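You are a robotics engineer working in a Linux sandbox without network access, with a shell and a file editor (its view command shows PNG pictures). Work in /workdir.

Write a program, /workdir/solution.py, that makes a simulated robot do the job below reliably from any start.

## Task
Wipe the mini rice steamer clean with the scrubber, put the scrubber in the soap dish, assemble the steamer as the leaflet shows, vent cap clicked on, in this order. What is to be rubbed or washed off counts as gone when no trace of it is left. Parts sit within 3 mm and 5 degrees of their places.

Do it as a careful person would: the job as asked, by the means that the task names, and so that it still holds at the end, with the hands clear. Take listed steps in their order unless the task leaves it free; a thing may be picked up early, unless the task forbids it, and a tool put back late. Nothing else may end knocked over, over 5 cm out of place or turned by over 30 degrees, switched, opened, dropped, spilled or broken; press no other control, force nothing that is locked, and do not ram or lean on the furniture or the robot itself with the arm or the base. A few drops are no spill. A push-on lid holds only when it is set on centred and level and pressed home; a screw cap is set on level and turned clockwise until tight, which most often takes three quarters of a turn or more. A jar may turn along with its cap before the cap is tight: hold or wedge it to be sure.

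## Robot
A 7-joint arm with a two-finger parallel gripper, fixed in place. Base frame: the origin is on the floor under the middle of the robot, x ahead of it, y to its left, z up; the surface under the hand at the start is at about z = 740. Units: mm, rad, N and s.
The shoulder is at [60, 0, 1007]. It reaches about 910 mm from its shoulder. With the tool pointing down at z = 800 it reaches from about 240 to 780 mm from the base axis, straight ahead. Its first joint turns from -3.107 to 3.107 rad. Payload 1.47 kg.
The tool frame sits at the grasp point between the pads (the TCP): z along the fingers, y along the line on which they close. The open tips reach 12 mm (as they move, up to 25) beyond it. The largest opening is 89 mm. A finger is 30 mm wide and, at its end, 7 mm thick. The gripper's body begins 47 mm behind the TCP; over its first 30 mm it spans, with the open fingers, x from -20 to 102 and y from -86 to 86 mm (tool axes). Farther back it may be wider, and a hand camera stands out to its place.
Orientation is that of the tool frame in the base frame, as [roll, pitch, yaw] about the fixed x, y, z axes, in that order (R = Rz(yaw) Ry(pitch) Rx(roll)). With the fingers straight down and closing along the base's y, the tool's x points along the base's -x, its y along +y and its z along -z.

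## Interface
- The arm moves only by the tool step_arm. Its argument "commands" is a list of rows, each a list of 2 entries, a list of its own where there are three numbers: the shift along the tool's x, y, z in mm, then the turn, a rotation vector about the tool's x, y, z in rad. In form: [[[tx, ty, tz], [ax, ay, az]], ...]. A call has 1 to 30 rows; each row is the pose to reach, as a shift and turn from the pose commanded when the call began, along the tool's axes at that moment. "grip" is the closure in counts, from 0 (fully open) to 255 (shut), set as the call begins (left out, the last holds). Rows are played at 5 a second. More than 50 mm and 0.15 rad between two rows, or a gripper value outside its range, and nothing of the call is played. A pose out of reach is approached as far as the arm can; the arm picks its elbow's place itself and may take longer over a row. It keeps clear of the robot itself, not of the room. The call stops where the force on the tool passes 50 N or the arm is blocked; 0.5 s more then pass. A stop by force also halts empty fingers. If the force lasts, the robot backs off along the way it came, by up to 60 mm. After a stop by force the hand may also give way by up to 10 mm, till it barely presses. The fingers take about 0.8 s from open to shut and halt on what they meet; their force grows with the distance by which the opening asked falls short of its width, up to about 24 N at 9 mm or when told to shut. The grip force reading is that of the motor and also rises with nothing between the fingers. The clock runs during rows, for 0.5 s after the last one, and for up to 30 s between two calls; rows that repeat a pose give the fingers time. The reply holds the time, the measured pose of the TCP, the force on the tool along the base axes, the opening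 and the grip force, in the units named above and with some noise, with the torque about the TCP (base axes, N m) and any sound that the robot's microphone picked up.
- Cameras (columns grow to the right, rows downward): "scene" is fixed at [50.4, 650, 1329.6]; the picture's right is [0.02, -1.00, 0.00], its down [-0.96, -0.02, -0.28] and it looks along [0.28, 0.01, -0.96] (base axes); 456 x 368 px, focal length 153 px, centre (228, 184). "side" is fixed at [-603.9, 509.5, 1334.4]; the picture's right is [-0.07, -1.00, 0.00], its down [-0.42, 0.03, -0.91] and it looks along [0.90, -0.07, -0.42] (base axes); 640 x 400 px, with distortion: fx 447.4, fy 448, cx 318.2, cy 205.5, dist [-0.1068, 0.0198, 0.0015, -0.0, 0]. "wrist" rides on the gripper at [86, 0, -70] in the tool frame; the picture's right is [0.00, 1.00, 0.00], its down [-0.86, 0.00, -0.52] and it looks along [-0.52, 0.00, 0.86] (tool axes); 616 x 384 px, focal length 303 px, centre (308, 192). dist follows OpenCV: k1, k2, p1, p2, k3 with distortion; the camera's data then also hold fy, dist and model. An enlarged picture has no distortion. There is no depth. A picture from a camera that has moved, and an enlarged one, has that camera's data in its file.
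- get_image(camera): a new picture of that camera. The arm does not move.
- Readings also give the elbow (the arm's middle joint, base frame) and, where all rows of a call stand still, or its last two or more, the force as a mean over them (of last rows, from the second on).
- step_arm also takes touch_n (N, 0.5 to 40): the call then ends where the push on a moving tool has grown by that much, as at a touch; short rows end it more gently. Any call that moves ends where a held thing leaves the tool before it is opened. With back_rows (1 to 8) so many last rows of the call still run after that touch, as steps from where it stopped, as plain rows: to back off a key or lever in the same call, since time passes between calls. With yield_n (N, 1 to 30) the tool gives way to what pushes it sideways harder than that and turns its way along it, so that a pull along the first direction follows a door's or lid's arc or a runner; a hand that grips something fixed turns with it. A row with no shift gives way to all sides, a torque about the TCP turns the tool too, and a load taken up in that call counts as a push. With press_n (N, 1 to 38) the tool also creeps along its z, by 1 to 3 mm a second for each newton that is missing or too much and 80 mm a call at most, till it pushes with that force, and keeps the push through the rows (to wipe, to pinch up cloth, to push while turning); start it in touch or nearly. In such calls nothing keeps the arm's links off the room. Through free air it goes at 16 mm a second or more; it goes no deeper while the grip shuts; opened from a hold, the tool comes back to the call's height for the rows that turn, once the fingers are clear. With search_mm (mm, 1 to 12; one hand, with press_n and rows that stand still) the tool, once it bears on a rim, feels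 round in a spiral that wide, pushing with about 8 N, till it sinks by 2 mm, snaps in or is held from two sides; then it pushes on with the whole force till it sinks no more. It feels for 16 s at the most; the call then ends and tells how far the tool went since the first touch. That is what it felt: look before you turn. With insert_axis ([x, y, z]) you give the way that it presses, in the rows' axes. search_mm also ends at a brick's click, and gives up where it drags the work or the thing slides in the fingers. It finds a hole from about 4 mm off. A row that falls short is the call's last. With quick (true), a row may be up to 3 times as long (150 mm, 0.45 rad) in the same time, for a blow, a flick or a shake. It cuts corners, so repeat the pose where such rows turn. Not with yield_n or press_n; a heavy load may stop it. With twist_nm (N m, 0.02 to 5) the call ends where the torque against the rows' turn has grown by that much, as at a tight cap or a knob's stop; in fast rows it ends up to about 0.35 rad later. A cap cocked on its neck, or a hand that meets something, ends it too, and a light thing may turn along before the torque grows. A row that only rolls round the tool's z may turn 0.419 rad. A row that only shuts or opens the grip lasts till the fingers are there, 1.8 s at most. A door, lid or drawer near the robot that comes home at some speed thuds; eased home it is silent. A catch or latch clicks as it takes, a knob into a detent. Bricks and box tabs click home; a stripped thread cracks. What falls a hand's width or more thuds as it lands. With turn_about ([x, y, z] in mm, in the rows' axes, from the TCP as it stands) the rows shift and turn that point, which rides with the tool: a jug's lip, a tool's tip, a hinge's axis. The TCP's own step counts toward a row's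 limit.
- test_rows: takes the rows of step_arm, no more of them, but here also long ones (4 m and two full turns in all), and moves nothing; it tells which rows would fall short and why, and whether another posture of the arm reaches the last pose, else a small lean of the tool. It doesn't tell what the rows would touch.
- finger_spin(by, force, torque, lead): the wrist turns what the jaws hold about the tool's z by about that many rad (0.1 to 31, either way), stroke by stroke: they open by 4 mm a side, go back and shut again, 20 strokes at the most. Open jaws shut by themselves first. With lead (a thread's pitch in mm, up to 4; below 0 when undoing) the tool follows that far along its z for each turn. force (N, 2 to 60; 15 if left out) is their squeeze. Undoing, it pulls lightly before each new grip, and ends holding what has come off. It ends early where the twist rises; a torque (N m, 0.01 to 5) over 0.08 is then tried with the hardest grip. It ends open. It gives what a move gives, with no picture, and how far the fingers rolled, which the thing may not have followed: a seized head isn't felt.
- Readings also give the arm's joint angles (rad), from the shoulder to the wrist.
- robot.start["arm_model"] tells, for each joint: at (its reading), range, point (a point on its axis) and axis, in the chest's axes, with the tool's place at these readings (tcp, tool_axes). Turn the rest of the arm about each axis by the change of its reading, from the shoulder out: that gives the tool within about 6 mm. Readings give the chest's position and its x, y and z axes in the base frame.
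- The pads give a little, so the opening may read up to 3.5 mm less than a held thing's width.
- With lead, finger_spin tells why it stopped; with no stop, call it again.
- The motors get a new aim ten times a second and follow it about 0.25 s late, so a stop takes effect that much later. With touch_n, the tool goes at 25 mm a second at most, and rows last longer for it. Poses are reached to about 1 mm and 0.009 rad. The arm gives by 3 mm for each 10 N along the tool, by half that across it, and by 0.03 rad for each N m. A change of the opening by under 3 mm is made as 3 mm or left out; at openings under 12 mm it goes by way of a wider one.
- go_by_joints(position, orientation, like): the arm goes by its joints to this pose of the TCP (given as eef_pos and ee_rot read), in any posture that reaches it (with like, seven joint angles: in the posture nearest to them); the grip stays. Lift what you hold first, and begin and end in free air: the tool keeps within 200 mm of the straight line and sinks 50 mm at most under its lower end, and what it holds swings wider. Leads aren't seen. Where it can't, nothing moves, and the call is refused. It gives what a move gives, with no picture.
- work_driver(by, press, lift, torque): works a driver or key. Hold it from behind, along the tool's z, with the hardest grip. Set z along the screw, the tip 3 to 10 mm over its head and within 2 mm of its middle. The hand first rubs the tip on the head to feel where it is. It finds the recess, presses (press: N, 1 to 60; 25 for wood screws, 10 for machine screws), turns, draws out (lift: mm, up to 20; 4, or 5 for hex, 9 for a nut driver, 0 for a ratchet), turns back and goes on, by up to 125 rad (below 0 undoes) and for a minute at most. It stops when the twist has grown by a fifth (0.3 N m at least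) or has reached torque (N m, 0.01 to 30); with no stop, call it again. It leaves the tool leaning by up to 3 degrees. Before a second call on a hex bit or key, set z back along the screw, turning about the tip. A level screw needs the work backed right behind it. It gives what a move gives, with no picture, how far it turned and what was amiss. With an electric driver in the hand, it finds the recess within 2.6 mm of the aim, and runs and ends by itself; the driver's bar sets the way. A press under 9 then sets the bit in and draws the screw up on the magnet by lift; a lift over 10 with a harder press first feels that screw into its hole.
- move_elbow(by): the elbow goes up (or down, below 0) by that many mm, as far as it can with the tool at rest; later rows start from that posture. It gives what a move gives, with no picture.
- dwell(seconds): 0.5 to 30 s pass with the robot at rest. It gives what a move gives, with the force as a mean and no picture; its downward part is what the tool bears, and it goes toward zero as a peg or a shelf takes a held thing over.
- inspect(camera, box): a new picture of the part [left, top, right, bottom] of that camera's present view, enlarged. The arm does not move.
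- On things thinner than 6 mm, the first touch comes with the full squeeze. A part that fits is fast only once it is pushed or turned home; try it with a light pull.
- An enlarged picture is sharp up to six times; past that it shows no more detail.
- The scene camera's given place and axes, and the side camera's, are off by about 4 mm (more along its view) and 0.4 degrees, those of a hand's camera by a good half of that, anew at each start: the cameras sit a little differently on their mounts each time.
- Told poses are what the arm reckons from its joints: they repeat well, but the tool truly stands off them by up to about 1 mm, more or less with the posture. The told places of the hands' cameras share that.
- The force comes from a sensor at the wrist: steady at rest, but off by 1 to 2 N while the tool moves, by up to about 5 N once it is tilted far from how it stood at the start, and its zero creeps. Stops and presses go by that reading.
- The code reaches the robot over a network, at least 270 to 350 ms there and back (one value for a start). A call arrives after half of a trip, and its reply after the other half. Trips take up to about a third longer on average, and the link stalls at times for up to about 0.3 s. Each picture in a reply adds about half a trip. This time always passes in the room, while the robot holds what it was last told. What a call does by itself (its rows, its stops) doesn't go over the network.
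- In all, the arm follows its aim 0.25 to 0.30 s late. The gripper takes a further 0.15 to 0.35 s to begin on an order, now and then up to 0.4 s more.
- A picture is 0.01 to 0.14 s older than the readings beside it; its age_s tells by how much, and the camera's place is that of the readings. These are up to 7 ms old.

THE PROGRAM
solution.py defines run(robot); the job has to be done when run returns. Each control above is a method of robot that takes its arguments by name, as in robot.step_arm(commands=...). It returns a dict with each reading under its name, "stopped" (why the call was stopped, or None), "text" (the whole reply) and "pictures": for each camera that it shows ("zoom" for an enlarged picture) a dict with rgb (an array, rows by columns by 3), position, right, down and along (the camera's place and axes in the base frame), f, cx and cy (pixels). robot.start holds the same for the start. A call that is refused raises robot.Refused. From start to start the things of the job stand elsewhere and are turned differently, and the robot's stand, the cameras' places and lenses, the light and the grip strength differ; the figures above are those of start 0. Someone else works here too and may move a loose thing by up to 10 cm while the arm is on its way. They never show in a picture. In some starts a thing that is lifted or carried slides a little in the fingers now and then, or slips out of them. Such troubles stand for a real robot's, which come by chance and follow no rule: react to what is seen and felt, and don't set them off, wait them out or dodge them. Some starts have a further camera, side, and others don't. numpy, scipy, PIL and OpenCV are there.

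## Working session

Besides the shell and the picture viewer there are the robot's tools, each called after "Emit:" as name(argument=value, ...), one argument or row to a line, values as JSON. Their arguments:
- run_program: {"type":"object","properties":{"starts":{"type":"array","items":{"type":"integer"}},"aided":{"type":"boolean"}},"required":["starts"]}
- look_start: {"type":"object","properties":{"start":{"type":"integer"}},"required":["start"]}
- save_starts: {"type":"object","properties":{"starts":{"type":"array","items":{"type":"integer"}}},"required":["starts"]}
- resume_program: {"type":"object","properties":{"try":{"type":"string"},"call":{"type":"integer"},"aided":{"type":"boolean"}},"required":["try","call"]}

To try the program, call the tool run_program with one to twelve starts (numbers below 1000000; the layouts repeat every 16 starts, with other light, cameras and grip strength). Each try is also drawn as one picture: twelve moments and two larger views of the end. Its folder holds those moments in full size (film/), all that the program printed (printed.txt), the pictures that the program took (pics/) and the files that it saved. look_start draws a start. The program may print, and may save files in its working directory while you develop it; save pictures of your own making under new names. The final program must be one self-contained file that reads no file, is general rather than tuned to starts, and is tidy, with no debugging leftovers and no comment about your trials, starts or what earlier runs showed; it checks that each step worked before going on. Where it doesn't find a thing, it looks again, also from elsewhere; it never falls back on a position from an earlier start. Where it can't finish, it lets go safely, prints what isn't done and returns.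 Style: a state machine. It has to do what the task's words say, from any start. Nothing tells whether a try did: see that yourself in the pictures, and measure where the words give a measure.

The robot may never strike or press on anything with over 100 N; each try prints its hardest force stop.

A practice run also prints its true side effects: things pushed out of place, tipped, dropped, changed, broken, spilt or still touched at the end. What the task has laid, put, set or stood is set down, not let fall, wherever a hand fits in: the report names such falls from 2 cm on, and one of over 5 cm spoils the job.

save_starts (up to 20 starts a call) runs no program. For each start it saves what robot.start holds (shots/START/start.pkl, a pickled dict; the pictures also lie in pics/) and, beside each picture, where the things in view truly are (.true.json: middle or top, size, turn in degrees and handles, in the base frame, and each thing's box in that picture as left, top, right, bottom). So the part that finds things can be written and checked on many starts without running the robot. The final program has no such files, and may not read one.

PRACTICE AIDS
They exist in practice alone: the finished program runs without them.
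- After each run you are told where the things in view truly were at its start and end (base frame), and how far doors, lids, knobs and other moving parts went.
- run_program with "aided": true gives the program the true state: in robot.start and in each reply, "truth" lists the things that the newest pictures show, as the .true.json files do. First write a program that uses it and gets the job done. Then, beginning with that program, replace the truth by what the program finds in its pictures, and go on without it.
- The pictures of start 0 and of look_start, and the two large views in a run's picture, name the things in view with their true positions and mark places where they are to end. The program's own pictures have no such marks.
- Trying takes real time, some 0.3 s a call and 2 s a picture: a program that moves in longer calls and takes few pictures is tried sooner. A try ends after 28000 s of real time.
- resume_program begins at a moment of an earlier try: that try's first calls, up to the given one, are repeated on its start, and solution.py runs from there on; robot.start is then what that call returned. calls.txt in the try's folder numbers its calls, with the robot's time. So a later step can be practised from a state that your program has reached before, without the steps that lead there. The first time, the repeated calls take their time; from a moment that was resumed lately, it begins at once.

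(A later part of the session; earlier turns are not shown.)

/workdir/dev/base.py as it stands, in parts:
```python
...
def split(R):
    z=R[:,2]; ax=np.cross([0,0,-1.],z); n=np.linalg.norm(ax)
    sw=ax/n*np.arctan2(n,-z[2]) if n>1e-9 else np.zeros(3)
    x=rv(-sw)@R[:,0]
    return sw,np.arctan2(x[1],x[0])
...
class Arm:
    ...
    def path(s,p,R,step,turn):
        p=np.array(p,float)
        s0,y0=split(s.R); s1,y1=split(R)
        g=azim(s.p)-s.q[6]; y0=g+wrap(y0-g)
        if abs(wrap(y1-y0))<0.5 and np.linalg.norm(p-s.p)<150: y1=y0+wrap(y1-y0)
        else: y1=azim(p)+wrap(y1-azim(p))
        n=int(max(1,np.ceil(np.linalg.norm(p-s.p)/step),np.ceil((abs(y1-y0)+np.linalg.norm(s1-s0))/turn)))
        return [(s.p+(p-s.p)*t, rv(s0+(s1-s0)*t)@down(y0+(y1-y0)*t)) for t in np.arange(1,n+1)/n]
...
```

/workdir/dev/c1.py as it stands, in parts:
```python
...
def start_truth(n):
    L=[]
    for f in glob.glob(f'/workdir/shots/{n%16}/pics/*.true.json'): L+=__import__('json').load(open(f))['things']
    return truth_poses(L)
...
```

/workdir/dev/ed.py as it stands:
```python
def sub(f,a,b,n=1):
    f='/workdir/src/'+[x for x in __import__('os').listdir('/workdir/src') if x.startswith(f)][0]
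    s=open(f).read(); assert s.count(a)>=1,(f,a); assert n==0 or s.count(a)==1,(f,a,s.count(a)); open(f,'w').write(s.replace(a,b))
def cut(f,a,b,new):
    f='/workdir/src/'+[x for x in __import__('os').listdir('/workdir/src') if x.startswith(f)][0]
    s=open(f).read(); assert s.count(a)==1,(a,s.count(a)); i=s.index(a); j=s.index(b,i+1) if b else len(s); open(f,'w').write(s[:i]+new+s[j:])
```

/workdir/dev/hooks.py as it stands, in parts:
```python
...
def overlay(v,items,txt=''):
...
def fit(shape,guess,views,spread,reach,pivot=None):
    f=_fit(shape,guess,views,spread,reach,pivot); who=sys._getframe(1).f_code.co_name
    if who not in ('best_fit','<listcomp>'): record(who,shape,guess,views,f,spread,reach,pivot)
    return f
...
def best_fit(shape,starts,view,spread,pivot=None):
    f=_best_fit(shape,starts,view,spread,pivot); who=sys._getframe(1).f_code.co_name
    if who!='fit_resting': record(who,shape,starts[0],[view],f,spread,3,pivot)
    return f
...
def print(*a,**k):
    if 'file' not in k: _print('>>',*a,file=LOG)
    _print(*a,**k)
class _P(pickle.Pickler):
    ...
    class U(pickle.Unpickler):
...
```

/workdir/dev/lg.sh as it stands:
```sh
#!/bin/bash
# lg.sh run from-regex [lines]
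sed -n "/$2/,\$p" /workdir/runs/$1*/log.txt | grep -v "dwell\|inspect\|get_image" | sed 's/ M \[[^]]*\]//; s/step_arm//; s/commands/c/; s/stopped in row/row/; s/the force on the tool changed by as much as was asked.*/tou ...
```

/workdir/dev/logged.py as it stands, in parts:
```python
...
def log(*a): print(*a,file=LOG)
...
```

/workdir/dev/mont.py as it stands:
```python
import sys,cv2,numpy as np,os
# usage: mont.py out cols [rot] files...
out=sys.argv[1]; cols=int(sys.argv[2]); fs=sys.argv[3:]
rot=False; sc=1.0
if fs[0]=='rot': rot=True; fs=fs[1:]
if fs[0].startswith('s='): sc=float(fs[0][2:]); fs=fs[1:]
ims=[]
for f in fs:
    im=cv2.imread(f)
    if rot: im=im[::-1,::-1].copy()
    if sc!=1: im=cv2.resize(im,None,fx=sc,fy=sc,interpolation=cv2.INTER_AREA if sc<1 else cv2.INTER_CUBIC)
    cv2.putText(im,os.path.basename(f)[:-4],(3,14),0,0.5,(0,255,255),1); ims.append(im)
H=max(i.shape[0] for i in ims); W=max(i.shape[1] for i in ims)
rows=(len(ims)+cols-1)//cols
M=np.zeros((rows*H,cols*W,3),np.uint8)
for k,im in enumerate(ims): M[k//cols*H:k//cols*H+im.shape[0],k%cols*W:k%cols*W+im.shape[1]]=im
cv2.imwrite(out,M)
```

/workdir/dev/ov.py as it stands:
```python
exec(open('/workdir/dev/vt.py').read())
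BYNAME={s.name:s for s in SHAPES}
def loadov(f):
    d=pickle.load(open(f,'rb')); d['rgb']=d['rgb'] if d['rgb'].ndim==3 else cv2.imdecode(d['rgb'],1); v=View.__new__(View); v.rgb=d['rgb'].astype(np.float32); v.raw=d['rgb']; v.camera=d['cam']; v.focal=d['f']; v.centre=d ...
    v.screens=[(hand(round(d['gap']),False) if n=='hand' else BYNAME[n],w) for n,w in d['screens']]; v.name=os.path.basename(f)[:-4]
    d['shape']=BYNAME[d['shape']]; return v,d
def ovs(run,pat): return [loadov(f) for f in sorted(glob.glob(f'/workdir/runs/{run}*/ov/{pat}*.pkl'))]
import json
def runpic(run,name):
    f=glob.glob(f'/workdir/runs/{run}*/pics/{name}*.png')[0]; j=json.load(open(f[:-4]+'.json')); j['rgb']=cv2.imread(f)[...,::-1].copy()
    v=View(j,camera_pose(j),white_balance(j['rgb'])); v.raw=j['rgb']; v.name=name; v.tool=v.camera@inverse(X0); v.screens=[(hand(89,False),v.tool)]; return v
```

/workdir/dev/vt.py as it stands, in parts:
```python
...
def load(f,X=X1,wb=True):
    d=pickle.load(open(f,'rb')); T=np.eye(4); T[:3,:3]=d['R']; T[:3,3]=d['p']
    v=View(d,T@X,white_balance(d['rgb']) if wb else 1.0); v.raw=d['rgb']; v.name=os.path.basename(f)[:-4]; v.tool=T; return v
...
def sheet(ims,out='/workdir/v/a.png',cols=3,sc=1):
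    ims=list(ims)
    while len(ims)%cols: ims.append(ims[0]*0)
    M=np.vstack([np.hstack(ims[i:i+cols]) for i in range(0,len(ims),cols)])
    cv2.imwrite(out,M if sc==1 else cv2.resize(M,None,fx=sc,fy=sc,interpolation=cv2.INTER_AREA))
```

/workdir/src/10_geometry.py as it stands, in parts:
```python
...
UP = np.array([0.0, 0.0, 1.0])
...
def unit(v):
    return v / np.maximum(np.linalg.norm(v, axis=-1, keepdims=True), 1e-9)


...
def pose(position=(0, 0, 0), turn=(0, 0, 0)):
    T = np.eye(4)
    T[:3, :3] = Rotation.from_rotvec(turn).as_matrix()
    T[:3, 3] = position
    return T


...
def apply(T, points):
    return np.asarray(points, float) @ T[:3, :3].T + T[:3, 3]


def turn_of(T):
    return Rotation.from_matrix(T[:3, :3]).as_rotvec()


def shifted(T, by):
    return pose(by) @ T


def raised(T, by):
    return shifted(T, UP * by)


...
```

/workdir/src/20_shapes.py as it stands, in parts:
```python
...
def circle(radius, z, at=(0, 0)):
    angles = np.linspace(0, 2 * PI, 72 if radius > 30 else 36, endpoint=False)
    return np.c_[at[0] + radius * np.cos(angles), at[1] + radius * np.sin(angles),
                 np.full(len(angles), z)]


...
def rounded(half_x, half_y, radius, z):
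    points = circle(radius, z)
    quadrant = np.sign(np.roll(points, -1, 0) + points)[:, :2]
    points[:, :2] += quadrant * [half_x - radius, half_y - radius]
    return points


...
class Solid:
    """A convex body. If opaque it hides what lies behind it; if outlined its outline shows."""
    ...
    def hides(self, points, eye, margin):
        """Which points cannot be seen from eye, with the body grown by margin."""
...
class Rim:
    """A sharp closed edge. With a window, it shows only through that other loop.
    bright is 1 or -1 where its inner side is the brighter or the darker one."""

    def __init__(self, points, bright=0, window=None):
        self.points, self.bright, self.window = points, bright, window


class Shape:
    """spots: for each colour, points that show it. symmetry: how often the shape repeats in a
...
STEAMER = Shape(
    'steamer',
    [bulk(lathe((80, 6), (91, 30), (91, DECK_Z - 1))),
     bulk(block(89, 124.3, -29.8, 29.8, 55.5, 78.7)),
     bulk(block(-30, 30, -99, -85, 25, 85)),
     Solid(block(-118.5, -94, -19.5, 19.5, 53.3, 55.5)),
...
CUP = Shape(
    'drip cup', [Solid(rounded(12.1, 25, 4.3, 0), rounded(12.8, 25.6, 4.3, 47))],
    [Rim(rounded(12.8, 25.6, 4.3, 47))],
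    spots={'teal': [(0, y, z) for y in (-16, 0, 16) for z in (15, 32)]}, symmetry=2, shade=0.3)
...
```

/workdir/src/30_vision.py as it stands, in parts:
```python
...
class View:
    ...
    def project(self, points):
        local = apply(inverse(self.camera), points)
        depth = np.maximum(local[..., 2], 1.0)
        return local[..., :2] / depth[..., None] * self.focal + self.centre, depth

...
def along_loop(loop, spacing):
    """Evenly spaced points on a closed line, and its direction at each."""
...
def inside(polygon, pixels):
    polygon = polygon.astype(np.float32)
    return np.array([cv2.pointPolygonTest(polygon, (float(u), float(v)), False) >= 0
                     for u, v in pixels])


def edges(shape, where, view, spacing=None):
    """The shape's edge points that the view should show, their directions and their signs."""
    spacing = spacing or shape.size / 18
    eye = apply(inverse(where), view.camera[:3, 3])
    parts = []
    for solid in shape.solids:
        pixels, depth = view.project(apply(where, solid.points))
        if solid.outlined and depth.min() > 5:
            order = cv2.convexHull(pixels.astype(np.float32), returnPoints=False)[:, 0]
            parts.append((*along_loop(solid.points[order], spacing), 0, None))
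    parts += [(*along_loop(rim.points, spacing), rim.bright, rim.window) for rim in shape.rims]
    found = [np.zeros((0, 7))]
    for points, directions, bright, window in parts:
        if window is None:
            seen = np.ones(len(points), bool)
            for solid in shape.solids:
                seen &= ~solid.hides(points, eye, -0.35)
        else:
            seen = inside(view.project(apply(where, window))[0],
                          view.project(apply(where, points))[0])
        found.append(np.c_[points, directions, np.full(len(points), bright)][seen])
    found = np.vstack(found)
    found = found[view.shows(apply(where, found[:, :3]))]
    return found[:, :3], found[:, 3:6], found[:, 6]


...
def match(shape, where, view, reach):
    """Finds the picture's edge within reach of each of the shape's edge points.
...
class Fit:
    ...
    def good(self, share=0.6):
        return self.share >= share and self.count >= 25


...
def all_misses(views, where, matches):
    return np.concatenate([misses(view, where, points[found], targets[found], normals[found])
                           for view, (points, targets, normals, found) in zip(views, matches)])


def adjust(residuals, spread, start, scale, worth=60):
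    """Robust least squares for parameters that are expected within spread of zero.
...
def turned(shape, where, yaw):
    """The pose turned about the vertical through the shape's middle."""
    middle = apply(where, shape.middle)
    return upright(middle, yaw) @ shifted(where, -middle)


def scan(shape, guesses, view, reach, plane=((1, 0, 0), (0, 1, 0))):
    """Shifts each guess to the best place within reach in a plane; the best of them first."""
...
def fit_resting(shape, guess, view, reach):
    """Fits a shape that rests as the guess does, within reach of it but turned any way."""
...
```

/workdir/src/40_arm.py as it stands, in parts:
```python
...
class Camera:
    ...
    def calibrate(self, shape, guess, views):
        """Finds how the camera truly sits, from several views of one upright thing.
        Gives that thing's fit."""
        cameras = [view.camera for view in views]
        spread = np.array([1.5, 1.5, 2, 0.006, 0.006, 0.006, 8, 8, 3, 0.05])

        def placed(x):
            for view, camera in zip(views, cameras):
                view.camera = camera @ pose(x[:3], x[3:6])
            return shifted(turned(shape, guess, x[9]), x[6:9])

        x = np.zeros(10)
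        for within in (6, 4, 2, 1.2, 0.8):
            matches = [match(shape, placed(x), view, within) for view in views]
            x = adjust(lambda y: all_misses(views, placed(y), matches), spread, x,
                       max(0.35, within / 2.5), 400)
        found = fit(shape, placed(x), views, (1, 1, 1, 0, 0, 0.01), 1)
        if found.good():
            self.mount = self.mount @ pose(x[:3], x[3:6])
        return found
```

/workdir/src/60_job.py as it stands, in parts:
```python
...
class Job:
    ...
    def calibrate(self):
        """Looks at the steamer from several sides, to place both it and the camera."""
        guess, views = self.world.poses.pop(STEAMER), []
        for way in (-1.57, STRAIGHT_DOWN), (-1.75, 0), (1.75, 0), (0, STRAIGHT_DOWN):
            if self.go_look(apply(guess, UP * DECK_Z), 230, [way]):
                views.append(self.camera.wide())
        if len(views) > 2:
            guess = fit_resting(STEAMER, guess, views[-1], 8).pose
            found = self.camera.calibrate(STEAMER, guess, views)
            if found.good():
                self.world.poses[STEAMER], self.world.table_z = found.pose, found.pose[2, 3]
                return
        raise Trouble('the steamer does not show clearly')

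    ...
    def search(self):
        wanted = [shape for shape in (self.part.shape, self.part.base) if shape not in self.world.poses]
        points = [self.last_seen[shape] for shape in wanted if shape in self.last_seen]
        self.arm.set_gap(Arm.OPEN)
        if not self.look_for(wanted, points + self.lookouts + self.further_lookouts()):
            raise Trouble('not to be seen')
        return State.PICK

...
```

```bash
cd /workdir; grep -h "calibrate" runs/01[456]*/log.txt | cut -c1-140; ls runs/016_start7/pics | head -12; for s in 7 6 5; do python -c "
import json,glob
j=json.load(open(sorted(glob.glob('runs/016_start$s/pics/*wrist.json'))[1])); print({k:v for k,v in j.items() if k not in ('right','down','along')})"; done; cat dev/c1.py
```

```text
FIT 001_calibrate_steamer 0.93 n829 [469.4  68.5 809.5] y-90.0 t0.0 d [ 0. -0. -0.] [ 0.  0. -0.] T [470.0, 65.0, 812.0] y-90.0 t0 z[740.0, 
FIT 001_calibrate_steamer 0.94 n854 [337.1 451.2 809.8] y44.2 t0.0 d [ 0. -0. -0.] [0. 0. 0.] T [339.0, 454.0, 812.0] y44.0 t0 z[740.0, 884.
FIT 001_calibrate_steamer 0.93 n842 [521.5  14.7 809.7] y-97.3 t0.0 d [ 0.  0. -0.] [ 0.  0. -0.] T [522.0, 12.0, 812.0] y-97.0 t0 z[740.0, 
FIT 001_calibrate_steamer 0.93 n835 [421.2 439.9 810.1] y-45.0 t0.0 d [0. 0. 0.] [ 0.  0. -0.] T [424.0, 438.0, 812.0] y-45.0 t0 z[740.0, 88
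FIT 001_calibrate_steamer 0.93 n829 [469.5  68.5 809.6] y-90.4 t0.0 d [-0. -0. -0.] [0. 0. 0.] T [470.0, 65.0, 812.0] y-90.0 t0 z[740.0, 884
FIT 001_calibrate_steamer 0.92 n827 [421.2 439.9 809.9] y-45.1 t0.0 d [ 0. -0. -0.] [0. 0. 0.] T [424.0, 438.0, 812.0] y-45.0 t0 z[740.0, 88
FIT 001_calibrate_steamer 0.93 n854 [337.  451.3 810. ] y44.2 t0.0 d [ 0. -0. -0.] [0. 0. 0.] T [339.0, 454.0, 812.0] y44.0 t0 z[740.0, 884.
FIT 001_calibrate_steamer 0.94 n842 [521.6  14.8 809.9] y-97.0 t0.0 d [ 0.  0. -0.] [0. 0. 0.] T [522.0, 12.0, 812.0] y-97.0 t0 z[740.0, 884
FIT 001_calibrate_steamer 0.95 n805 [417.2 447.4 809.9] y-46.3 t0.0 d [-0. -0.  0.] [ 0.  0. -0.] T [419.0, 446.0, 812.0] y-46.0 t0 z[740.0,
FIT 001_calibrate_steamer 0.95 n823 [450.5 -82.2 810.2] y-92.0 t0.0 d [-0.  0. -0.] [0. 0. 0.] T [451.0, -85.0, 812.0] y-92.0 t0 z[740.0, 88
FIT 001_calibrate_steamer 0.95 n797 [471.1 -32.2 810.1] y-87.5 t0.0 d [ 0. -0.  0.] [ 0.  0. -0.] T [472.0, -35.0, 812.0] y-87.0 t0 z[740.0,
FIT 001_calibrate_steamer 0.66 n804 [513.1  16.8 815.8] y-87.0 t0.0 d [-0.  0.  0.] [ 0.  0. -0.] T [514.0, 14.0, 812.0] y-87.0 t0 z[740.0, 
000_scene.json
000_scene.png
000_side.json
000_side.png
000_wrist.json
000_wrist.png
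005_wrist.json
005_wrist.png
010_wrist.json
010_wrist.png
014_wrist.json
014_wrist.png
{'position': [439.8, 38.2, 1159.4], 'f': 302.8, 'cx': 308.0, 'cy': 192.0, 'age_s': 0.056}
{'position': [411.8, 55.0, 1160.2], 'f': 302.8, 'cx': 308.0, 'cy': 192.0, 'age_s': 0.035}
{'position': [372.7, 85.7, 1161.0], 'f': 302.8, 'cx': 308.0, 'cy': 192.0, 'age_s': 0.036}
exec(open('/workdir/dev/vt.py').read())
NAMES={'scrubber':SCRUBBER,'mini rice steamer':STEAMER,'wand dish':DISH,'mini steamer pot':POT,'steam basket':BASKET,'sealing ring':RING,'mini steamer lid':LID,'steam valve':VALVE,'drip cup':CUP,'paddle holder':HOLDER,'mini rice paddle':PADDLE,'vent cap':CAP}
def truth_poses(L):
    out={}
    for t in L:
        s=NAMES.get(t['name'])
        if s is None: continue
        y=np.radians(t['yaw']); c=np.array(t.get('centre',t.get('top')),float); c[2]=t['foot_top_z'][0]-(.4 if t['foot_top_z'][0]>742 else 0) if 'foot_top_z' in t else 740
        if s is PADDLE: y-=np.radians(38.4)
        T=upright(c,y)
        if s is STEAMER: T=T@pose((-3,-1.5,0))
        if s is PADDLE: T=T@s.rests[0]
        if s is LID: T=T@pose((0,-6.6,0))
        out[s]=T
    return out
def start_truth(n):
    L=[]
    for f in glob.glob(f'/workdir/shots/{n%16}/pics/*.true.json'): L+=__import__('json').load(open(f))['things']
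    return truth_poses(L)
RUNS={int(d.split('start')[1]):d for d in sorted(glob.glob('/workdir/runs/00[789]_*')) if os.path.exists(d+'/survey2.pkl')}
def surveys(n):
    vs=[load(f,X0) for f in sorted(glob.glob(RUNS[n]+'/survey*.pkl'))]
    for v in vs: v.screens=[(hand(89,False),v.tool)]
    return vs
```

```bash
cd /workdir; cat > dev/k1.py <<'EOF'
exec(open('/workdir/dev/ov.py').read())
exec(open('/workdir/dev/c1.py').read())
def calviews(run):
    fs=sorted(glob.glob(f'/workdir/runs/{run}/pics/*wrist.png')); names=[os.path.basename(f)[:-4] for f in fs]
    vs=[runpic(run,n) for n in names[1:7]]
    return [v for v in vs if v.camera[2,3]<1110][:4]
class C(Camera):
    def __init__(s): s.mount=np.eye(4)
if __name__=='__main__':
  for run in sys.argv[1:]:
    vs=calviews(run); T=start_truth(int(run.split('start')[1]))[STEAMER]
    for dz in (0,6):
        vs=calviews(run); c=C(); g=fit_resting(STEAMER,raised(T,dz),vs[-1],8).pose; f=c.calibrate(STEAMER,g,vs)
        print(run,len(vs),'guess',(g-T)[:3,3],'%.2f'%f.share,(f.pose-T)[:3,3],c.mount[:3,3],turn_of(c.mount)*1e3)
  sheet([overlay(v,[(STEAMER,f.pose)]) for v in vs],cols=2)
EOF
rm -f v/a.png; OMP_NUM_THREADS=1 python dev/k1.py 016_start2 016_start4 016_start5 016_start6 016_start10 015_start1 015_start3 016_start7
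```

```text
016_start2 4 guess [-4.05 -1.77  4.1 ] 0.94 [-0.18  0.24  1.52] [-2.36 -2.34  2.66] [ 6.14  1.42 -5.32]
016_start2 4 guess [-4.04 -1.77  4.1 ] 0.94 [-0.18  0.24  1.52] [-2.36 -2.34  2.66] [ 6.14  1.42 -5.32]
016_start4 4 guess [ 0.88 -0.09  0.06] 0.95 [2.87 0.78 1.11] [ 0.86 -1.59 -0.96] [ 1.14  0.58 -7.8 ]
016_start4 4 guess [ 0.88 -0.09  0.06] 0.95 [2.87 0.78 1.11] [ 0.86 -1.59 -0.96] [ 1.14  0.58 -7.82]
016_start5 4 guess [1.74 0.82 6.25] 0.95 [ 2.19 -0.26  1.23] [-0.35  0.05  5.14] [ 2.98  5.29 -1.4 ]
016_start5 4 guess [1.74 0.82 6.26] 0.95 [ 2.19 -0.26  1.23] [-0.35  0.05  5.14] [ 2.97  5.28 -1.4 ]
016_start6 4 guess [ 3.78 -1.26  0.29] 0.95 [2.12 0.08 1.15] [-1.72  2.27 -0.7 ] [ 2.07  2.3  -0.76]
016_start6 4 guess [ 3.78 -1.25  0.28] 0.95 [2.12 0.08 1.15] [-1.71  2.27 -0.7 ] [ 2.07  2.28 -0.71]
016_start10 4 guess [-2.34 -0.57  8.12] 0.93 [-1.54 -0.78  1.08] [0.29 0.71 7.06] [ 3.65  2.29 -0.77]
016_start10 4 guess [-2.34 -0.57  8.12] 0.93 [-1.54 -0.78  1.08] [0.29 0.71 7.06] [ 3.65  2.3  -0.78]
015_start1 4 guess [ 0.04 -0.94  1.38] 0.93 [ 1.46 -0.71  0.45] [ 0.79 -0.31  0.79] [ 4.77 -2.99 -4.39]
015_start1 4 guess [ 0.04 -0.94  1.38] 0.93 [ 1.46 -0.71  0.45] [ 0.79 -0.31  0.79] [ 4.77 -3.   -4.42]
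015_start3 4 guess [-2.63 -0.55  4.19] 0.93 [-0.8   1.16  1.28] [ 0.42 -1.65  2.79] [ 3.69 -0.19  0.07]
015_start3 4 guess [-2.63 -0.54  4.19] 0.92 [-0.8   1.16  1.28] [ 0.42 -1.64  2.79] [ 3.71 -0.17  0.05]
016_start7 4 guess [4.24 1.27 6.66] 0.66 [ 0.04 -0.04  7.19] [-0.29  2.99 -0.49] [-4.84  5.58  0.17]
016_start7 4 guess [4.24 1.27 6.69] 0.66 [ 0.05 -0.04  7.21] [-0.29  3.01 -0.51] [-4.77  5.56  0.03]
```

View /workdir/v/a.png

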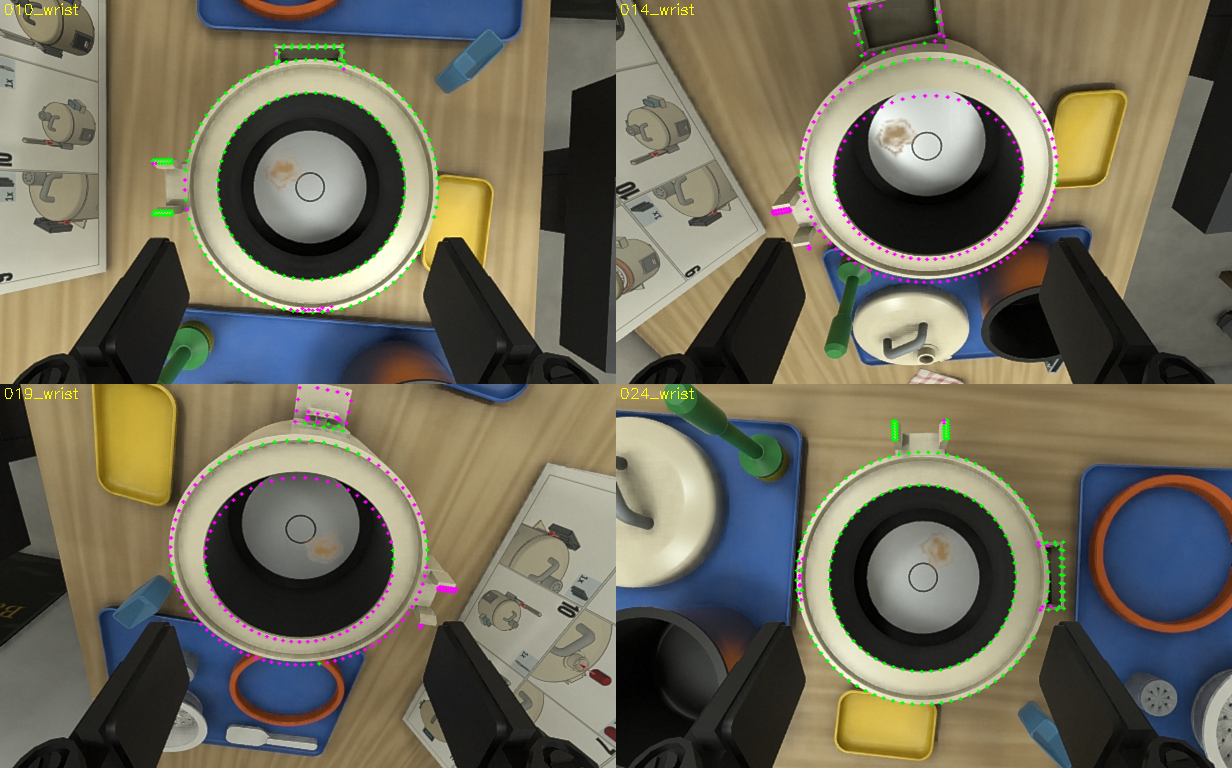

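```bash
cd /workdir; cat > /tmp/e.py <<'EOF'
exec(open('/workdir/dev/ed.py').read())
cut('40','        cameras = [view.camera for view in views]',None,'''        cameras = [view.camera for view in views]
        spread = np.array([2.5, 2.5, 5, 0.006, 0.006, 0.006, 8, 8, 8, 0.05])
        alone = [best_fit(shape, scan(shape, [guess], view, 16), view, (8, 8, 6, 0, 0, 0.03)) for view in views]
        matches = [match(shape, found.pose, view, 1.2) for found, view in zip(alone, views)]

        def placed(x):
            for view, camera in zip(views, cameras):
                view.camera = camera @ pose(x[:3], x[3:6])
            return shifted(turned(shape, guess, x[9]), x[6:9])

        x = np.zeros(10)
        for scale in (10, 3, 1, 0.5, 0.35):
            x = adjust(lambda y: all_misses(views, placed(y), matches), spread, x, scale, 400)
            if scale < 3:
                matches = [match(shape, placed(x), view, 2 * scale) for view in views]
        found = fit(shape, placed(x), views, (1, 1, 1, 0, 0, 0.01), 1)
        if found.good(0.8):
            self.mount = self.mount @ pose(x[:3], x[3:6])
        return found


''')
sub('60','''            found = self.camera.calibrate(STEAMER, guess, views)
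            if found.good():''','''            found = self.camera.calibrate(STEAMER, guess, views)
            if found.good(0.8):''')
EOF
python /tmp/e.py;  OMP_NUM_THREADS=1 python dev/k1.py 016_start2 016_start4 016_start5 016_start6 016_start10 015_start1 015_start3 016_start7 | awk 'NR%2'; dev/lg.sh 016_start10 '== pick drip' 75 190 | grep -v "^ [0-9]* [0-9]*s {c: [0-9]*} "
```

```text
016_start2 4 guess [-4.05 -1.77  4.1 ] 0.94 [-0.18  0.23  1.49] [-2.48 -2.44  2.7 ] [ 5.79  1.92 -5.54]
016_start4 4 guess [ 0.88 -0.09  0.06] 0.95 [2.87 0.78 1.11] [ 0.88 -1.61 -0.96] [ 1.04  0.5  -7.75]
016_start5 4 guess [1.74 0.82 6.25] 0.95 [ 2.2  -0.27  1.15] [-0.38 -0.04  5.24] [ 2.69  5.42 -1.1 ]
016_start6 4 guess [ 3.78 -1.26  0.29] 0.95 [2.11 0.07 1.17] [-1.79  2.34 -0.72] [ 2.32  2.57 -0.86]
016_start10 4 guess [-2.34 -0.57  8.12] 0.93 [-1.53 -0.78  0.98] [0.32 0.63 7.16] [ 3.43  2.15 -0.78]
015_start1 4 guess [ 0.04 -0.94  1.38] 0.93 [ 1.46 -0.71  0.44] [ 0.88 -0.32  0.8 ] [ 4.73 -3.35 -4.19]
015_start3 4 guess [-2.63 -0.55  4.19] 0.92 [-0.79  1.16  1.24] [ 0.47 -1.76  2.84] [ 3.31 -0.36  0.  ]
016_start7 4 guess [4.24 1.27 6.66] 0.94 [-0.1  -0.15  0.89] [-0.09  3.28  5.89] [-3.61  5.46 -1.39]
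== pick drip cup call 275
 276 503s {c: 4, grip: 51} [308.8, 482.2, 1019.7] F [0.0, 0.3, 0.7] gap 71.2 
FIT 068_pick_cup 1.00 n253 [390.4 288.4 764.9] y135.3 t0.0 d [-0.5 0.6 1.5] [ 0. 0. -0.] T [391.0, 288.0, 764.0] y135.0 t0 z[740.0, 788.0]
FIT 069_pick_cup 0.86 n253 [390.8 288.5 764.5] y135.4 t0.0 d [ 0.5 0.1 -0.5] [0. 0. 0.1] T [391.0, 288.0, 764.0] y135.0 t0 z[740.0, 788.0]
FIT 070_pick_cup 0.95 n506 [390.1 288.8 763.8] y135.2 t0.0 d [-0.7 0.4 -0.7] [ 0. 0. -0.1] T [391.0, 288.0, 764.0] y135.0 t0 z[740.0, 788.0]
 286 519s {c: 7, touch_n: 5} [390.0, 288.5, 791.6] F [0.3, 0.5, 0.8] gap 71.2 
 287 522s {c: 4, grip: 255} [389.9, 288.9, 791.9] F [-0.1, 0.6, 0.6] gap 51.6 
== place drip cup call 289
FIT 071_measure_base_steamer 1.00 n24 [337.6 450.6 809.8] y44.6 t0.0 d [ 0.5 -0.7 0.1] [0. 0. 0.5] T [339.0, 454.0, 812.0] y44.0 t0 z[740.0, 884.0]
FIT 072_measure_held_cup 0.89 n167 [413.1 524.4 867.9] y-136.2 t0.3 d [-2.2 0.4 0.7] [-0.1 0.1 0. ] T [415.0, 526.0, 869.0] y-136.0 t1 z[845.0, 893.0]
FIT 073_measure_held_cup 0.91 n168 [414.7 527. 849.4] y-135.7 t0.2 d [-0. 0.2 -0. ] [0. 0.1 0. ] T [416.0, 529.0, 851.0] y-136.0 t2 z[826.0, 875.0]
FIT 074_measure_base_steamer 1.00 n22 [337.1 451.2 809.9] y44.3 t0.0 d [ 0. -0.1 0.2] [0. 0. 0.1] T [339.0, 454.0, 812.0] y44.0 t0 z[740.0, 884.0]
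 299 541s {c: 11, touch_n: 4} [415.6, 528.7, 871.9] F [0.1, 0.6, 0.7] gap 51.6 q [ 0.92 0.67 0.08 1.37 -0.04 1.11 0.23] STOP row 4: touch
## drip cup short by 18.6
!! Trouble(it does not go into its place)
>> place (drip cup): it does not go into its place
== recover drip cup call 299
== place drip cup call 301
FIT 075_measure_base_steamer 1.00 n24 [337.5 450.8 809.8] y44.5 t0.0 d [ 0.4 -0.5 0.1] [0. 0. 0.4] T [339.0, 454.0, 812.0] y44.0 t0 z[740.0, 884.0]
FIT 076_measure_held_cup 0.92 n168 [415. 525.3 868.5] y-135.7 t0.3 d [-0.3 0.1 0.2] [0. 0. 0.] T [417.0, 527.0, 870.0] y-136.0 t2 z[846.0, 895.0]
FIT 077_measure_held_cup 0.93 n168 [414.2 526.3 849.8] y-136.2 t0.2 d [ 0.1 0. -0.1] [0. 0. 0.] T [416.0, 528.0, 851.0] y-136.0 t2 z[827.0, 876.0]
FIT 078_measure_base_steamer 1.00 n22 [337.1 451.2 809.8] y44.2 t0.0 d [-0.1 -0.1 0.2] [0. 0. 0.1] T [339.0, 454.0, 812.0] y44.0 t0 z[740.0, 884.0]
 310 554s {c: 11, touch_n: 4} [415.6, 528.4, 871.4] F [-0.2, 0.5, 1.0] gap 51.6 q [ 0.91 0.67 0.1 1.38 -0.06 1.1 0.25] STOP row 5: touch
## drip cup short by 17.9
!! Trouble(it does not go into its place)
>> place (drip cup): it does not go into its place
== recover drip cup call 310
== place drip cup call 312
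FIT 079_measure_base_steamer 1.00 n24 [337.6 450.9 809.9] y44.5 t0.0 d [ 0.4 -0.4 0.2] [0. 0. 0.3] T [339.0, 454.0, 812.0] y44.0 t0 z[740.0, 884.0]
FIT 080_measure_held_cup 0.92 n168 [414.8 526.1 868.8] y-135.8 t0.3 d [-0.1 0. 0.1] [0. 0. 0.] T [416.0, 528.0, 870.0] y-136.0 t2 z[846.0, 895.0]
FIT 081_measure_held_cup 0.93 n168 [414.5 526. 849.6] y-135.8 t0.2 d [ 0.1 -0. -0.1] [0. 0. 0.] T [416.0, 528.0, 851.0] y-136.0 t2 z[826.0, 875.0]
FIT 082_measure_base_steamer 1.00 n22 [337. 451.1 809.9] y44.2 t0.0 d [-0.1 -0.2 0.2] [0. 0. 0.] T [339.0, 454.0, 812.0] y44.0 t0 z[740.0, 884.0]
 323 570s {c: 11, touch_n: 4} [416.9, 530.0, 871.8] F [0.1, 0.8, 1.2] gap 51.6 q [ 0.89 0.67 0.12 1.37 -0.07 1.11 0.25] STOP row 4: touch
## drip cup short by 18.3
!! Trouble(it does not go into its place)
>> place (drip cup): it does not go into its place
== recover drip cup call 323
== place drip cup call 325
FIT 083_measure_base_steamer 1.00 n24 [337.4 450.7 809.8] y44.6 t0.0 d [ 0.3 -0.6 0.1] [0. 0. 0.4] T [339.0, 454.0, 812.0] y44.0 t0 z[740.0, 884.0]
FIT 084_measure_held_cup 0.92 n169 [413.3 526.2 868.4] y-135.7 t0.3 d [-0.1 0. 0.1] [0. 0. 0.] T [415.0, 528.0, 870.0] y-136.0 t2 z[846.0, 895.0]
FIT 085_measure_held_cup 0.93 n168 [415.2 526.5 849.1] y-136.3 t0.3 d [ 0.1 -0. -0.1] [0. 0. 0.] T [416.0, 528.0, 851.0] y-136.0 t2 z[826.0, 875.0]
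FIT 086_measure_base_steamer 1.00 n22 [337.3 451.4 809.8] y44.2 t0.0 d [0.2 0.1 0.1] [0. 0. 0.1] T [339.0, 454.0, 812.0] y44.0 t0 z[740.0, 884.0]
 336 587s {c: 11, touch_n: 4} [414.7, 527.5, 851.7] F [-0.2, 0.1, 1.1] gap 51.6 q [ 0.88 0.68 0.13 1.41 -0.09 1.05 0.26] STOP row 11: touch
## drip cup short by -1.8
 337 589s {c: 4, grip: 74} [414.3, 526.9, 851.7] F [0.0, 0.3, 0.9] gap 63.2 
== check drip cup call 337
FIT 087_check_cup 0.84 n193 [414.2 527.3 824.7] y-135.6 t0.2 d [-0.3 0.9 0.2] [-0.2 0. 0.3] T [414.0, 527.0, 824.0] y-136.0 t0 z[800.0, 848.0]
## drip cup away 0.9 [108.2 0.8 60.6] [ 0.1 -0.2 0.3] 0.84
== choose drip cup call 340
== pick paddle holder call 340
 341 594s {c: 4, grip: 27} [414.1, 528.0, 906.5] F [-0.1, 0.4, 0.2] gap 79.2 
```

```bash
cd /workdir; rm -f v/a.png; grep -h "cup" runs/016_start[45]/log.txt | grep "FIT.*\(held\|check\)\|##" | cut -c1-175; python dev/mont.py v/a.png 3 runs/016_start10/ov/0{69,72,74,77}*.jpg runs/016_start5/ov/*held_cup.jpg 2>&1 | tail -1; python - <<'EOF'
import cv2
a=cv2.imread('/workdir/v/a.png'); cv2.imwrite('/workdir/v/a.png',a[:768])
EOF
```

```text
FIT 070_measure_held_cup 0.89 n166 [491.5 370.5 867.4] y-46.5 t0.3 d [-1.1 -0.   1. ] [ 0.1 -0.1 -0. ] T [492.0, 370.0, 868.0] y-46.0 t0 z[844.0, 892.0]
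FIT 071_measure_held_cup 0.89 n167 [492.1 369.3 849.5] y-46.4 t0.3 d [ 0.1  0.  -0.1] [ 0.  -0.1 -0. ] T [493.0, 369.0, 850.0] y-46.0 t0 z[826.0, 874.0]
## drip cup short by 18.8
FIT 074_measure_held_cup 0.89 n167 [491.3 370.9 869. ] y-46.4 t0.4 d [-0.1  0.   0.1] [ 0.1 -0.  -0. ] T [492.0, 370.0, 870.0] y-46.0 t0 z[846.0, 894.0]
FIT 075_measure_held_cup 0.89 n167 [491.4 369.5 850. ] y-46.4 t0.3 d [ 0.  0. -0.] [-0. -0.  0.] T [492.0, 369.0, 851.0] y-46.0 t0 z[827.0, 875.0]
## drip cup short by -1.4
FIT 077_check_cup 1.00 n193 [492.9 368.9 825.2] y-46.0 t0.7 d [ 1.4 -0.8  0.4] [-0.6 -0.5  0.3] T [492.0, 369.0, 824.0] y-46.0 t0 z[800.0, 848.0]
## drip cup away 1.7 [109.8   0.4  60.8] [-0.  -0.7  0.3] 1.0
FIT 077_measure_held_cup 0.97 n168 [ 447.1 -189.6  868.8] y87.9 t0.0 d [-1.5 -0.2  0.9] [-0.1 -0.1  0. ] T [447.0, -191.0, 869.0] y88.0 t0 z[845.0, 893.0]
FIT 078_measure_held_cup 0.93 n167 [ 447.  -190.3  849.9] y87.9 t0.1 d [ 0.  -0.1 -0. ] [-0.1 -0.1  0. ] T [447.0, -191.0, 850.0] y88.0 t0 z[826.0, 874.0]
## drip cup short by 19.0
FIT 081_measure_held_cup 0.93 n165 [ 446.8 -190.9  868.8] y87.9 t0.2 d [ 0. -0.  0.] [-0.1 -0.   0. ] T [447.0, -192.0, 869.0] y88.0 t0 z[845.0, 893.0]
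FIT 082_measure_held_cup 0.94 n165 [ 446.7 -190.7  849.6] y87.9 t0.3 d [ 0.  -0.  -0.1] [-0. -0. -0.] T [447.0, -192.0, 850.0] y88.0 t1 z[825.0, 874.0]
## drip cup short by 18.8
FIT 085_measure_held_cup 0.93 n165 [ 447.3 -191.3  869.4] y87.9 t0.0 d [0. 0. 0.] [-0.  0. -0.] T [447.0, -192.0, 870.0] y88.0 t0 z[845.0, 894.0]
FIT 086_measure_held_cup 0.95 n165 [ 446.9 -190.9  849.9] y87.9 t0.3 d [ 0. -0. -0.] [ 0. -0. -0.] T [447.0, -192.0, 850.0] y88.0 t1 z[825.0, 874.0]
## drip cup short by 19.1
FIT 089_measure_held_cup 0.93 n165 [ 446.6 -190.8  869.2] y87.9 t0.2 d [-0. -0.  0.] [-0.  0.  0.] T [446.0, -192.0, 869.0] y88.0 t0 z[845.0, 893.0]
FIT 090_measure_held_cup 0.95 n165 [ 447.  -190.9  849.9] y88.0 t0.2 d [ 0. -0. -0.] [ 0. -0. -0.] T [447.0, -192.0, 850.0] y88.0 t0 z[826.0, 874.0]
## drip cup short by -0.9
FIT 092_check_cup 1.00 n194 [ 446.3 -189.8  825.3] y87.3 t0.7 d [-0.6  0.6  0.3] [-0.7  0.1 -0.6] T [447.0, -189.0, 824.0] y87.0 t0 z[800.0, 848.0]
## drip cup away 0.9 [107.6  -0.6  60.7] [ 0.1  0.7 -0.6] 1.0
```

View /workdir/v/a.png

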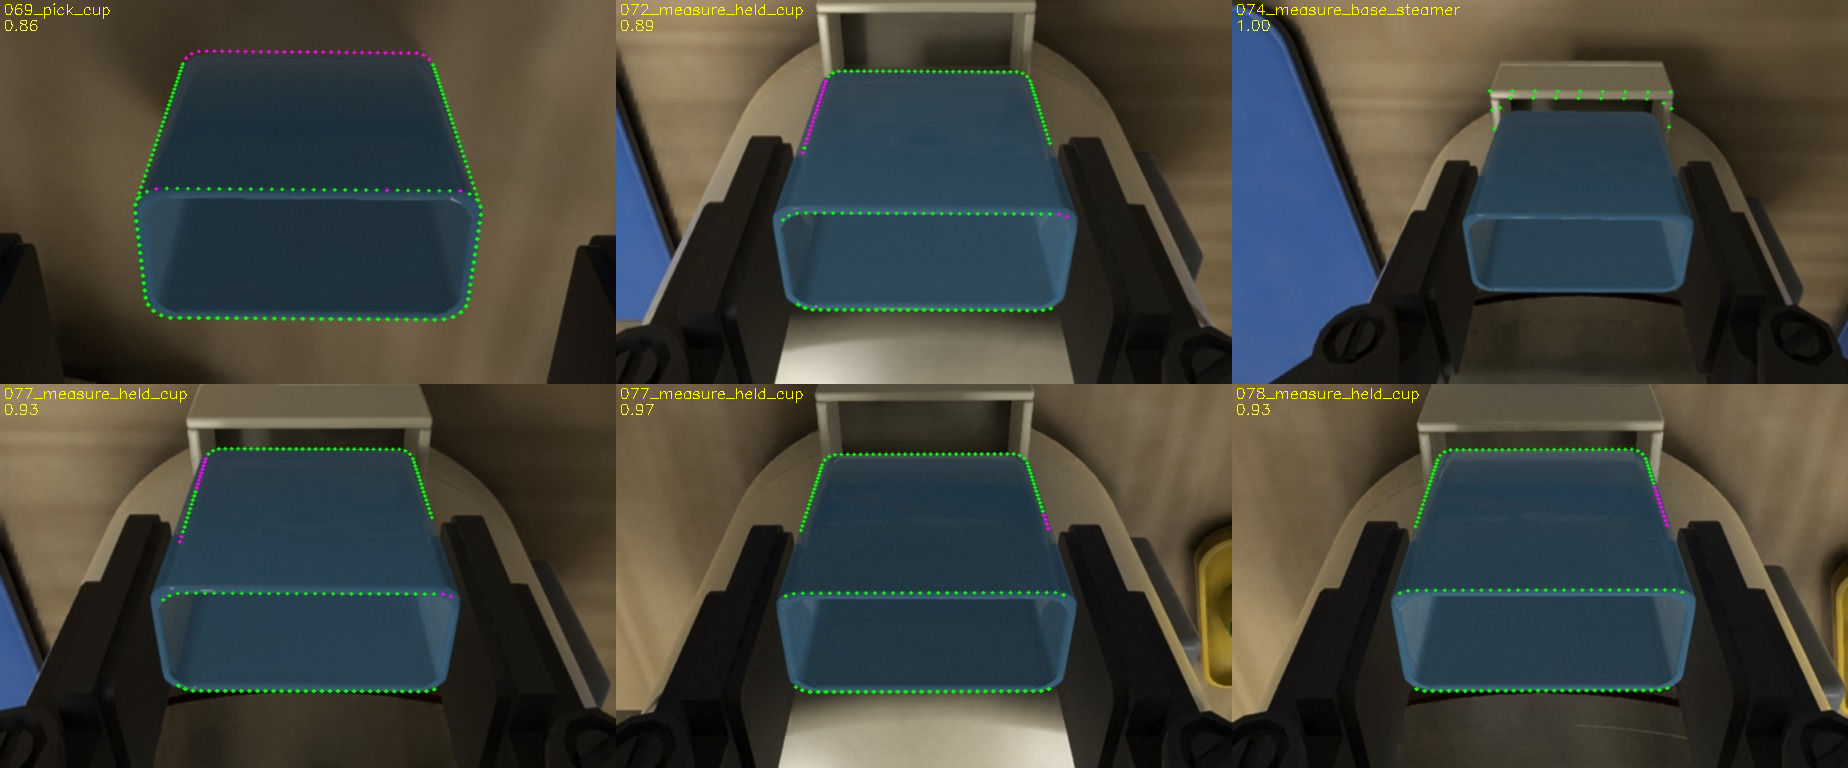

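```bash
cd /workdir; cat > /tmp/e.py <<'EOF'
exec(open('/workdir/dev/ed.py').read())
sub('20','''    """A sharp closed edge. With a window, it shows only through that other loop.
    bright is 1 or -1 where its inner side is the brighter or the darker one."""

    def __init__(self, points, bright=0, window=None):
        self.points, self.bright, self.window = points, bright, window
''','''    """A sharp closed edge. With a window, it shows only through that other loop; with near,
    only on the side toward the camera. bright is 1 or -1 where its inner side is the brighter
    or the darker one."""

    def __init__(self, points, bright=0, window=None, near=False):
        self.points, self.bright, self.window, self.near = points, bright, window, near
''')
sub('30',"parts.append((*along_loop(solid.points[order], spacing), 0, None))","parts.append((*along_loop(solid.points[order], spacing), Rim(None)))")
sub('30',"parts += [(*along_loop(rim.points, spacing), rim.bright, rim.window) for rim in shape.rims]","parts += [(*along_loop(rim.points, spacing), rim) for rim in shape.rims]")
cut('30',"    for points, directions, bright, window in parts:","    found = np.vstack(found)\n    found = found[view","""    for points, directions, rim in parts:
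        if rim.window is None:
            seen = np.ones(len(points), bool)
            for solid in shape.solids:
                seen &= ~solid.hides(points, eye, -0.35)
        else:
            seen = inside(view.project(apply(where, rim.window))[0],
                          view.project(apply(where, points))[0])
        if rim.near:
            seen &= (np.cross(directions, UP) * unit(eye - points)).sum(axis=1) > 0.05
        found.append(np.c_[points, directions, np.full(len(points), rim.bright)][seen])
""")
EOF
python /tmp/e.py
cat >> dev/ov.py <<'EOF'
import re
def withtruth(runs,pat):
    out=[]
    for run in runs:
      for dname in sorted(glob.glob(f'/workdir/runs/{run}*')):
        for l in open(dname+'/log.txt'):
            m=re.match(r'FIT (\S+) .* T \[(.*?)\] y(\S+) t(\S+) z(.*)',l)
            if m and re.search(pat,m[1]):
                v,d=loadov(f'{dname}/ov/{m[1]}.pkl'); d['T']=np.array(m[2].split(','),float); d['yaw']=float(m[3]); d['tilt']=m[4]; d['z']=m[5]; d['run']=dname.split('/')[-1]; out.append((v,d))
    return out
EOF
cat > dev/k2.py <<'EOF'
exec(open('/workdir/dev/ov.py').read())
R=['015','016_start2','016_start4','016_start5','016_start6','016_start10']
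D=[x for x in withtruth(R,'(pick|held|check)_cup') if x[1]['pose'] is not None]
def mk(p):
    a,b,c,e,h,w,r=p
    return Shape('drip cup',[Solid(rounded(a,b,r,0),rounded(c,e,r,h))],[Rim(rounded(c-w,e-w,r-w,h),near=True)],symmetry=2,shade=0.3)
def ev(S,show=False):
    E=[];sh=[]
    for v,d in D:
        who=v.name.split('_')[1]
        sp=(4,.5,4,.005,.003,.003) if who=='measure' else (3,3,3,0,0,.03)
        f=fit(S,d['guess'],[v],sp,3,d['pivot']); e=apply(f.pose,S.middle)-d['T']
        x=v.camera[:3,2]*[-1,-1,0]; x=unit(x)
        E.append((who,e@x,e[2],f.share)); d['f']=f
    for who in ('pick','measure','check'):
        A=np.array([e[1:] for e in E if e[0]==who]); print(who,len(A),A.mean(0),A.std(0),end=' | ')
    print()
ev(CUP)
for p in ([12.1,25,12.8,25.6,47,1.5,4.3],[12.1,25,12.8,25.6,47.5,1.5,4.3],[12.1,25,12.8,25.6,47.5,1.2,4.3],[11.8,24.7,12.8,25.6,47.5,1.5,4.3],[12.1,25,13,25.8,47.5,1.6,4.3]):
    print(p); ev(mk(p))
EOF
OMP_NUM_THREADS=1 python dev/k2.py
```

```text
pick 23 [-2.53  0.39  0.81] [11.82  0.44  0.19] | measure 28 [-1.48 -0.67  0.93] [0.66 0.6  0.04] | check 7 [0.38 0.92 0.98] [0.23 0.3  0.05] | 
[12.1, 25, 12.8, 25.6, 47, 1.5, 4.3]
pick 23 [-2.6   0.38  0.82] [11.8   0.41  0.18] | measure 28 [-1.44 -0.64  0.86] [0.65 0.61 0.11] | check 7 [0.23 0.84 0.98] [0.24 0.31 0.01] | 
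[12.1, 25, 12.8, 25.6, 47.5, 1.5, 4.3]
pick 23 [-2.57  0.16  0.77] [11.81  0.54  0.17] | measure 28 [-1.96 -1.3   0.82] [0.67 0.61 0.09] | check 7 [0.23 0.59 0.98] [0.24 0.31 0.01] | 
[12.1, 25, 12.8, 25.6, 47.5, 1.2, 4.3]
pick 23 [-2.69  0.22  0.77] [11.79  0.7   0.17] | measure 28 [-2.04 -1.33  0.82] [0.64 0.59 0.1 ] | check 7 [0.29 0.59 0.96] [0.23 0.31 0.02] | 
[11.8, 24.7, 12.8, 25.6, 47.5, 1.5, 4.3]
pick 23 [-2.25  0.6   0.79] [11.89  0.73  0.17] | measure 28 [-1.46 -0.93  0.82] [0.66 0.59 0.11] | check 7 [0.5  0.92 0.97] [0.24 0.31 0.01] | 
[12.1, 25, 13, 25.8, 47.5, 1.6, 4.3]
pick 23 [-3.07 -0.6   0.8 ] [11.71  0.69  0.17] | measure 28 [-2.1  -1.53  0.82] [0.69 0.59 0.08] | check 7 [-0.35 -0.38  0.97] [0.22 0.32 0.01] | 
```

```bash
cd /workdir; cat > dev/k3.py <<'EOF'
exec(open('/workdir/dev/ov.py').read())
D=withtruth(['016_start5','016_start4'],'(pick|held)_cup')
for v,d in D: print(d['run'],v.name,d['T'],d['z'],apply(d['pose'],CUP.middle))
ims=[]
for v,d in [D[1],D[4],D[12],D[15]]:
    W=shifted(d['pose'],d['T']-apply(d['pose'],UP*23.8))
    if 'pick' in v.name: W[2,3]=743.6 if d['T'][2]>766 else 740
    im=cv2.resize(np.clip((v.rgb[...,::-1]-20)*2,0,255).astype(np.uint8),None,fx=2,fy=2,interpolation=cv2.INTER_CUBIC)
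    P=edges(CUP,W,v,2.5)[0]; U=v.project(apply(W,P))[0]*2+.5
    for u in U: cv2.circle(im,tuple(np.round(u*16).astype(int).tolist()),20,(0,0,255),-1,cv2.LINE_AA,4)
    c=int(U[:,0].mean()); ims.append(np.pad(im,((0,800),(400,400),(0,0)))[40:720,c:c+800])
sheet(ims,cols=2)
EOF
rm -f v/a.png; OMP_NUM_THREADS=1 python dev/k3.py
```

```text
016_start5 073_pick_cup [ 296. -197.  764.] [740.0, 788.0] [ 296.13 -197.42  765.04]
016_start5 074_pick_cup [ 296. -197.  764.] [740.0, 788.0] [ 296.07 -197.33  764.72]
016_start5 075_pick_cup [ 296. -197.  764.] [740.0, 788.0] [ 296.09 -197.3   764.72]
016_start5 077_measure_held_cup [ 447. -191.  869.] [845.0, 893.0] [ 447.09 -189.63  868.76]
016_start5 078_measure_held_cup [ 447. -191.  850.] [826.0, 874.0] [ 446.96 -190.25  849.88]
016_start5 081_measure_held_cup [ 447. -192.  869.] [845.0, 893.0] [ 446.76 -190.85  868.76]
016_start5 082_measure_held_cup [ 447. -192.  850.] [825.0, 874.0] [ 446.69 -190.68  849.61]
016_start5 085_measure_held_cup [ 447. -192.  870.] [845.0, 894.0] [ 447.26 -191.32  869.4 ]
016_start5 086_measure_held_cup [ 447. -192.  850.] [825.0, 874.0] [ 446.89 -190.91  849.93]
016_start5 089_measure_held_cup [ 446. -192.  869.] [845.0, 893.0] [ 446.62 -190.85  869.21]
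016_start5 090_measure_held_cup [ 447. -192.  850.] [826.0, 874.0] [ 447.02 -190.86  849.95]
016_start4 066_pick_cup [448. 158. 768.] [744.0, 792.0] [447.26 157.28 767.58]
016_start4 067_pick_cup [448. 158. 768.] [744.0, 792.0] [448.09 157.55 768.52]
016_start4 068_pick_cup [448. 158. 768.] [744.0, 792.0] [447.8  157.37 768.31]
016_start4 070_measure_held_cup [492. 370. 868.] [844.0, 892.0] [491.46 370.48 867.42]
016_start4 071_measure_held_cup [493. 369. 850.] [826.0, 874.0] [492.11 369.25 849.52]
016_start4 074_measure_held_cup [492. 370. 870.] [846.0, 894.0] [491.33 370.91 869.04]
016_start4 075_measure_held_cup [492. 369. 851.] [827.0, 875.0] [491.37 369.53 849.98]
```

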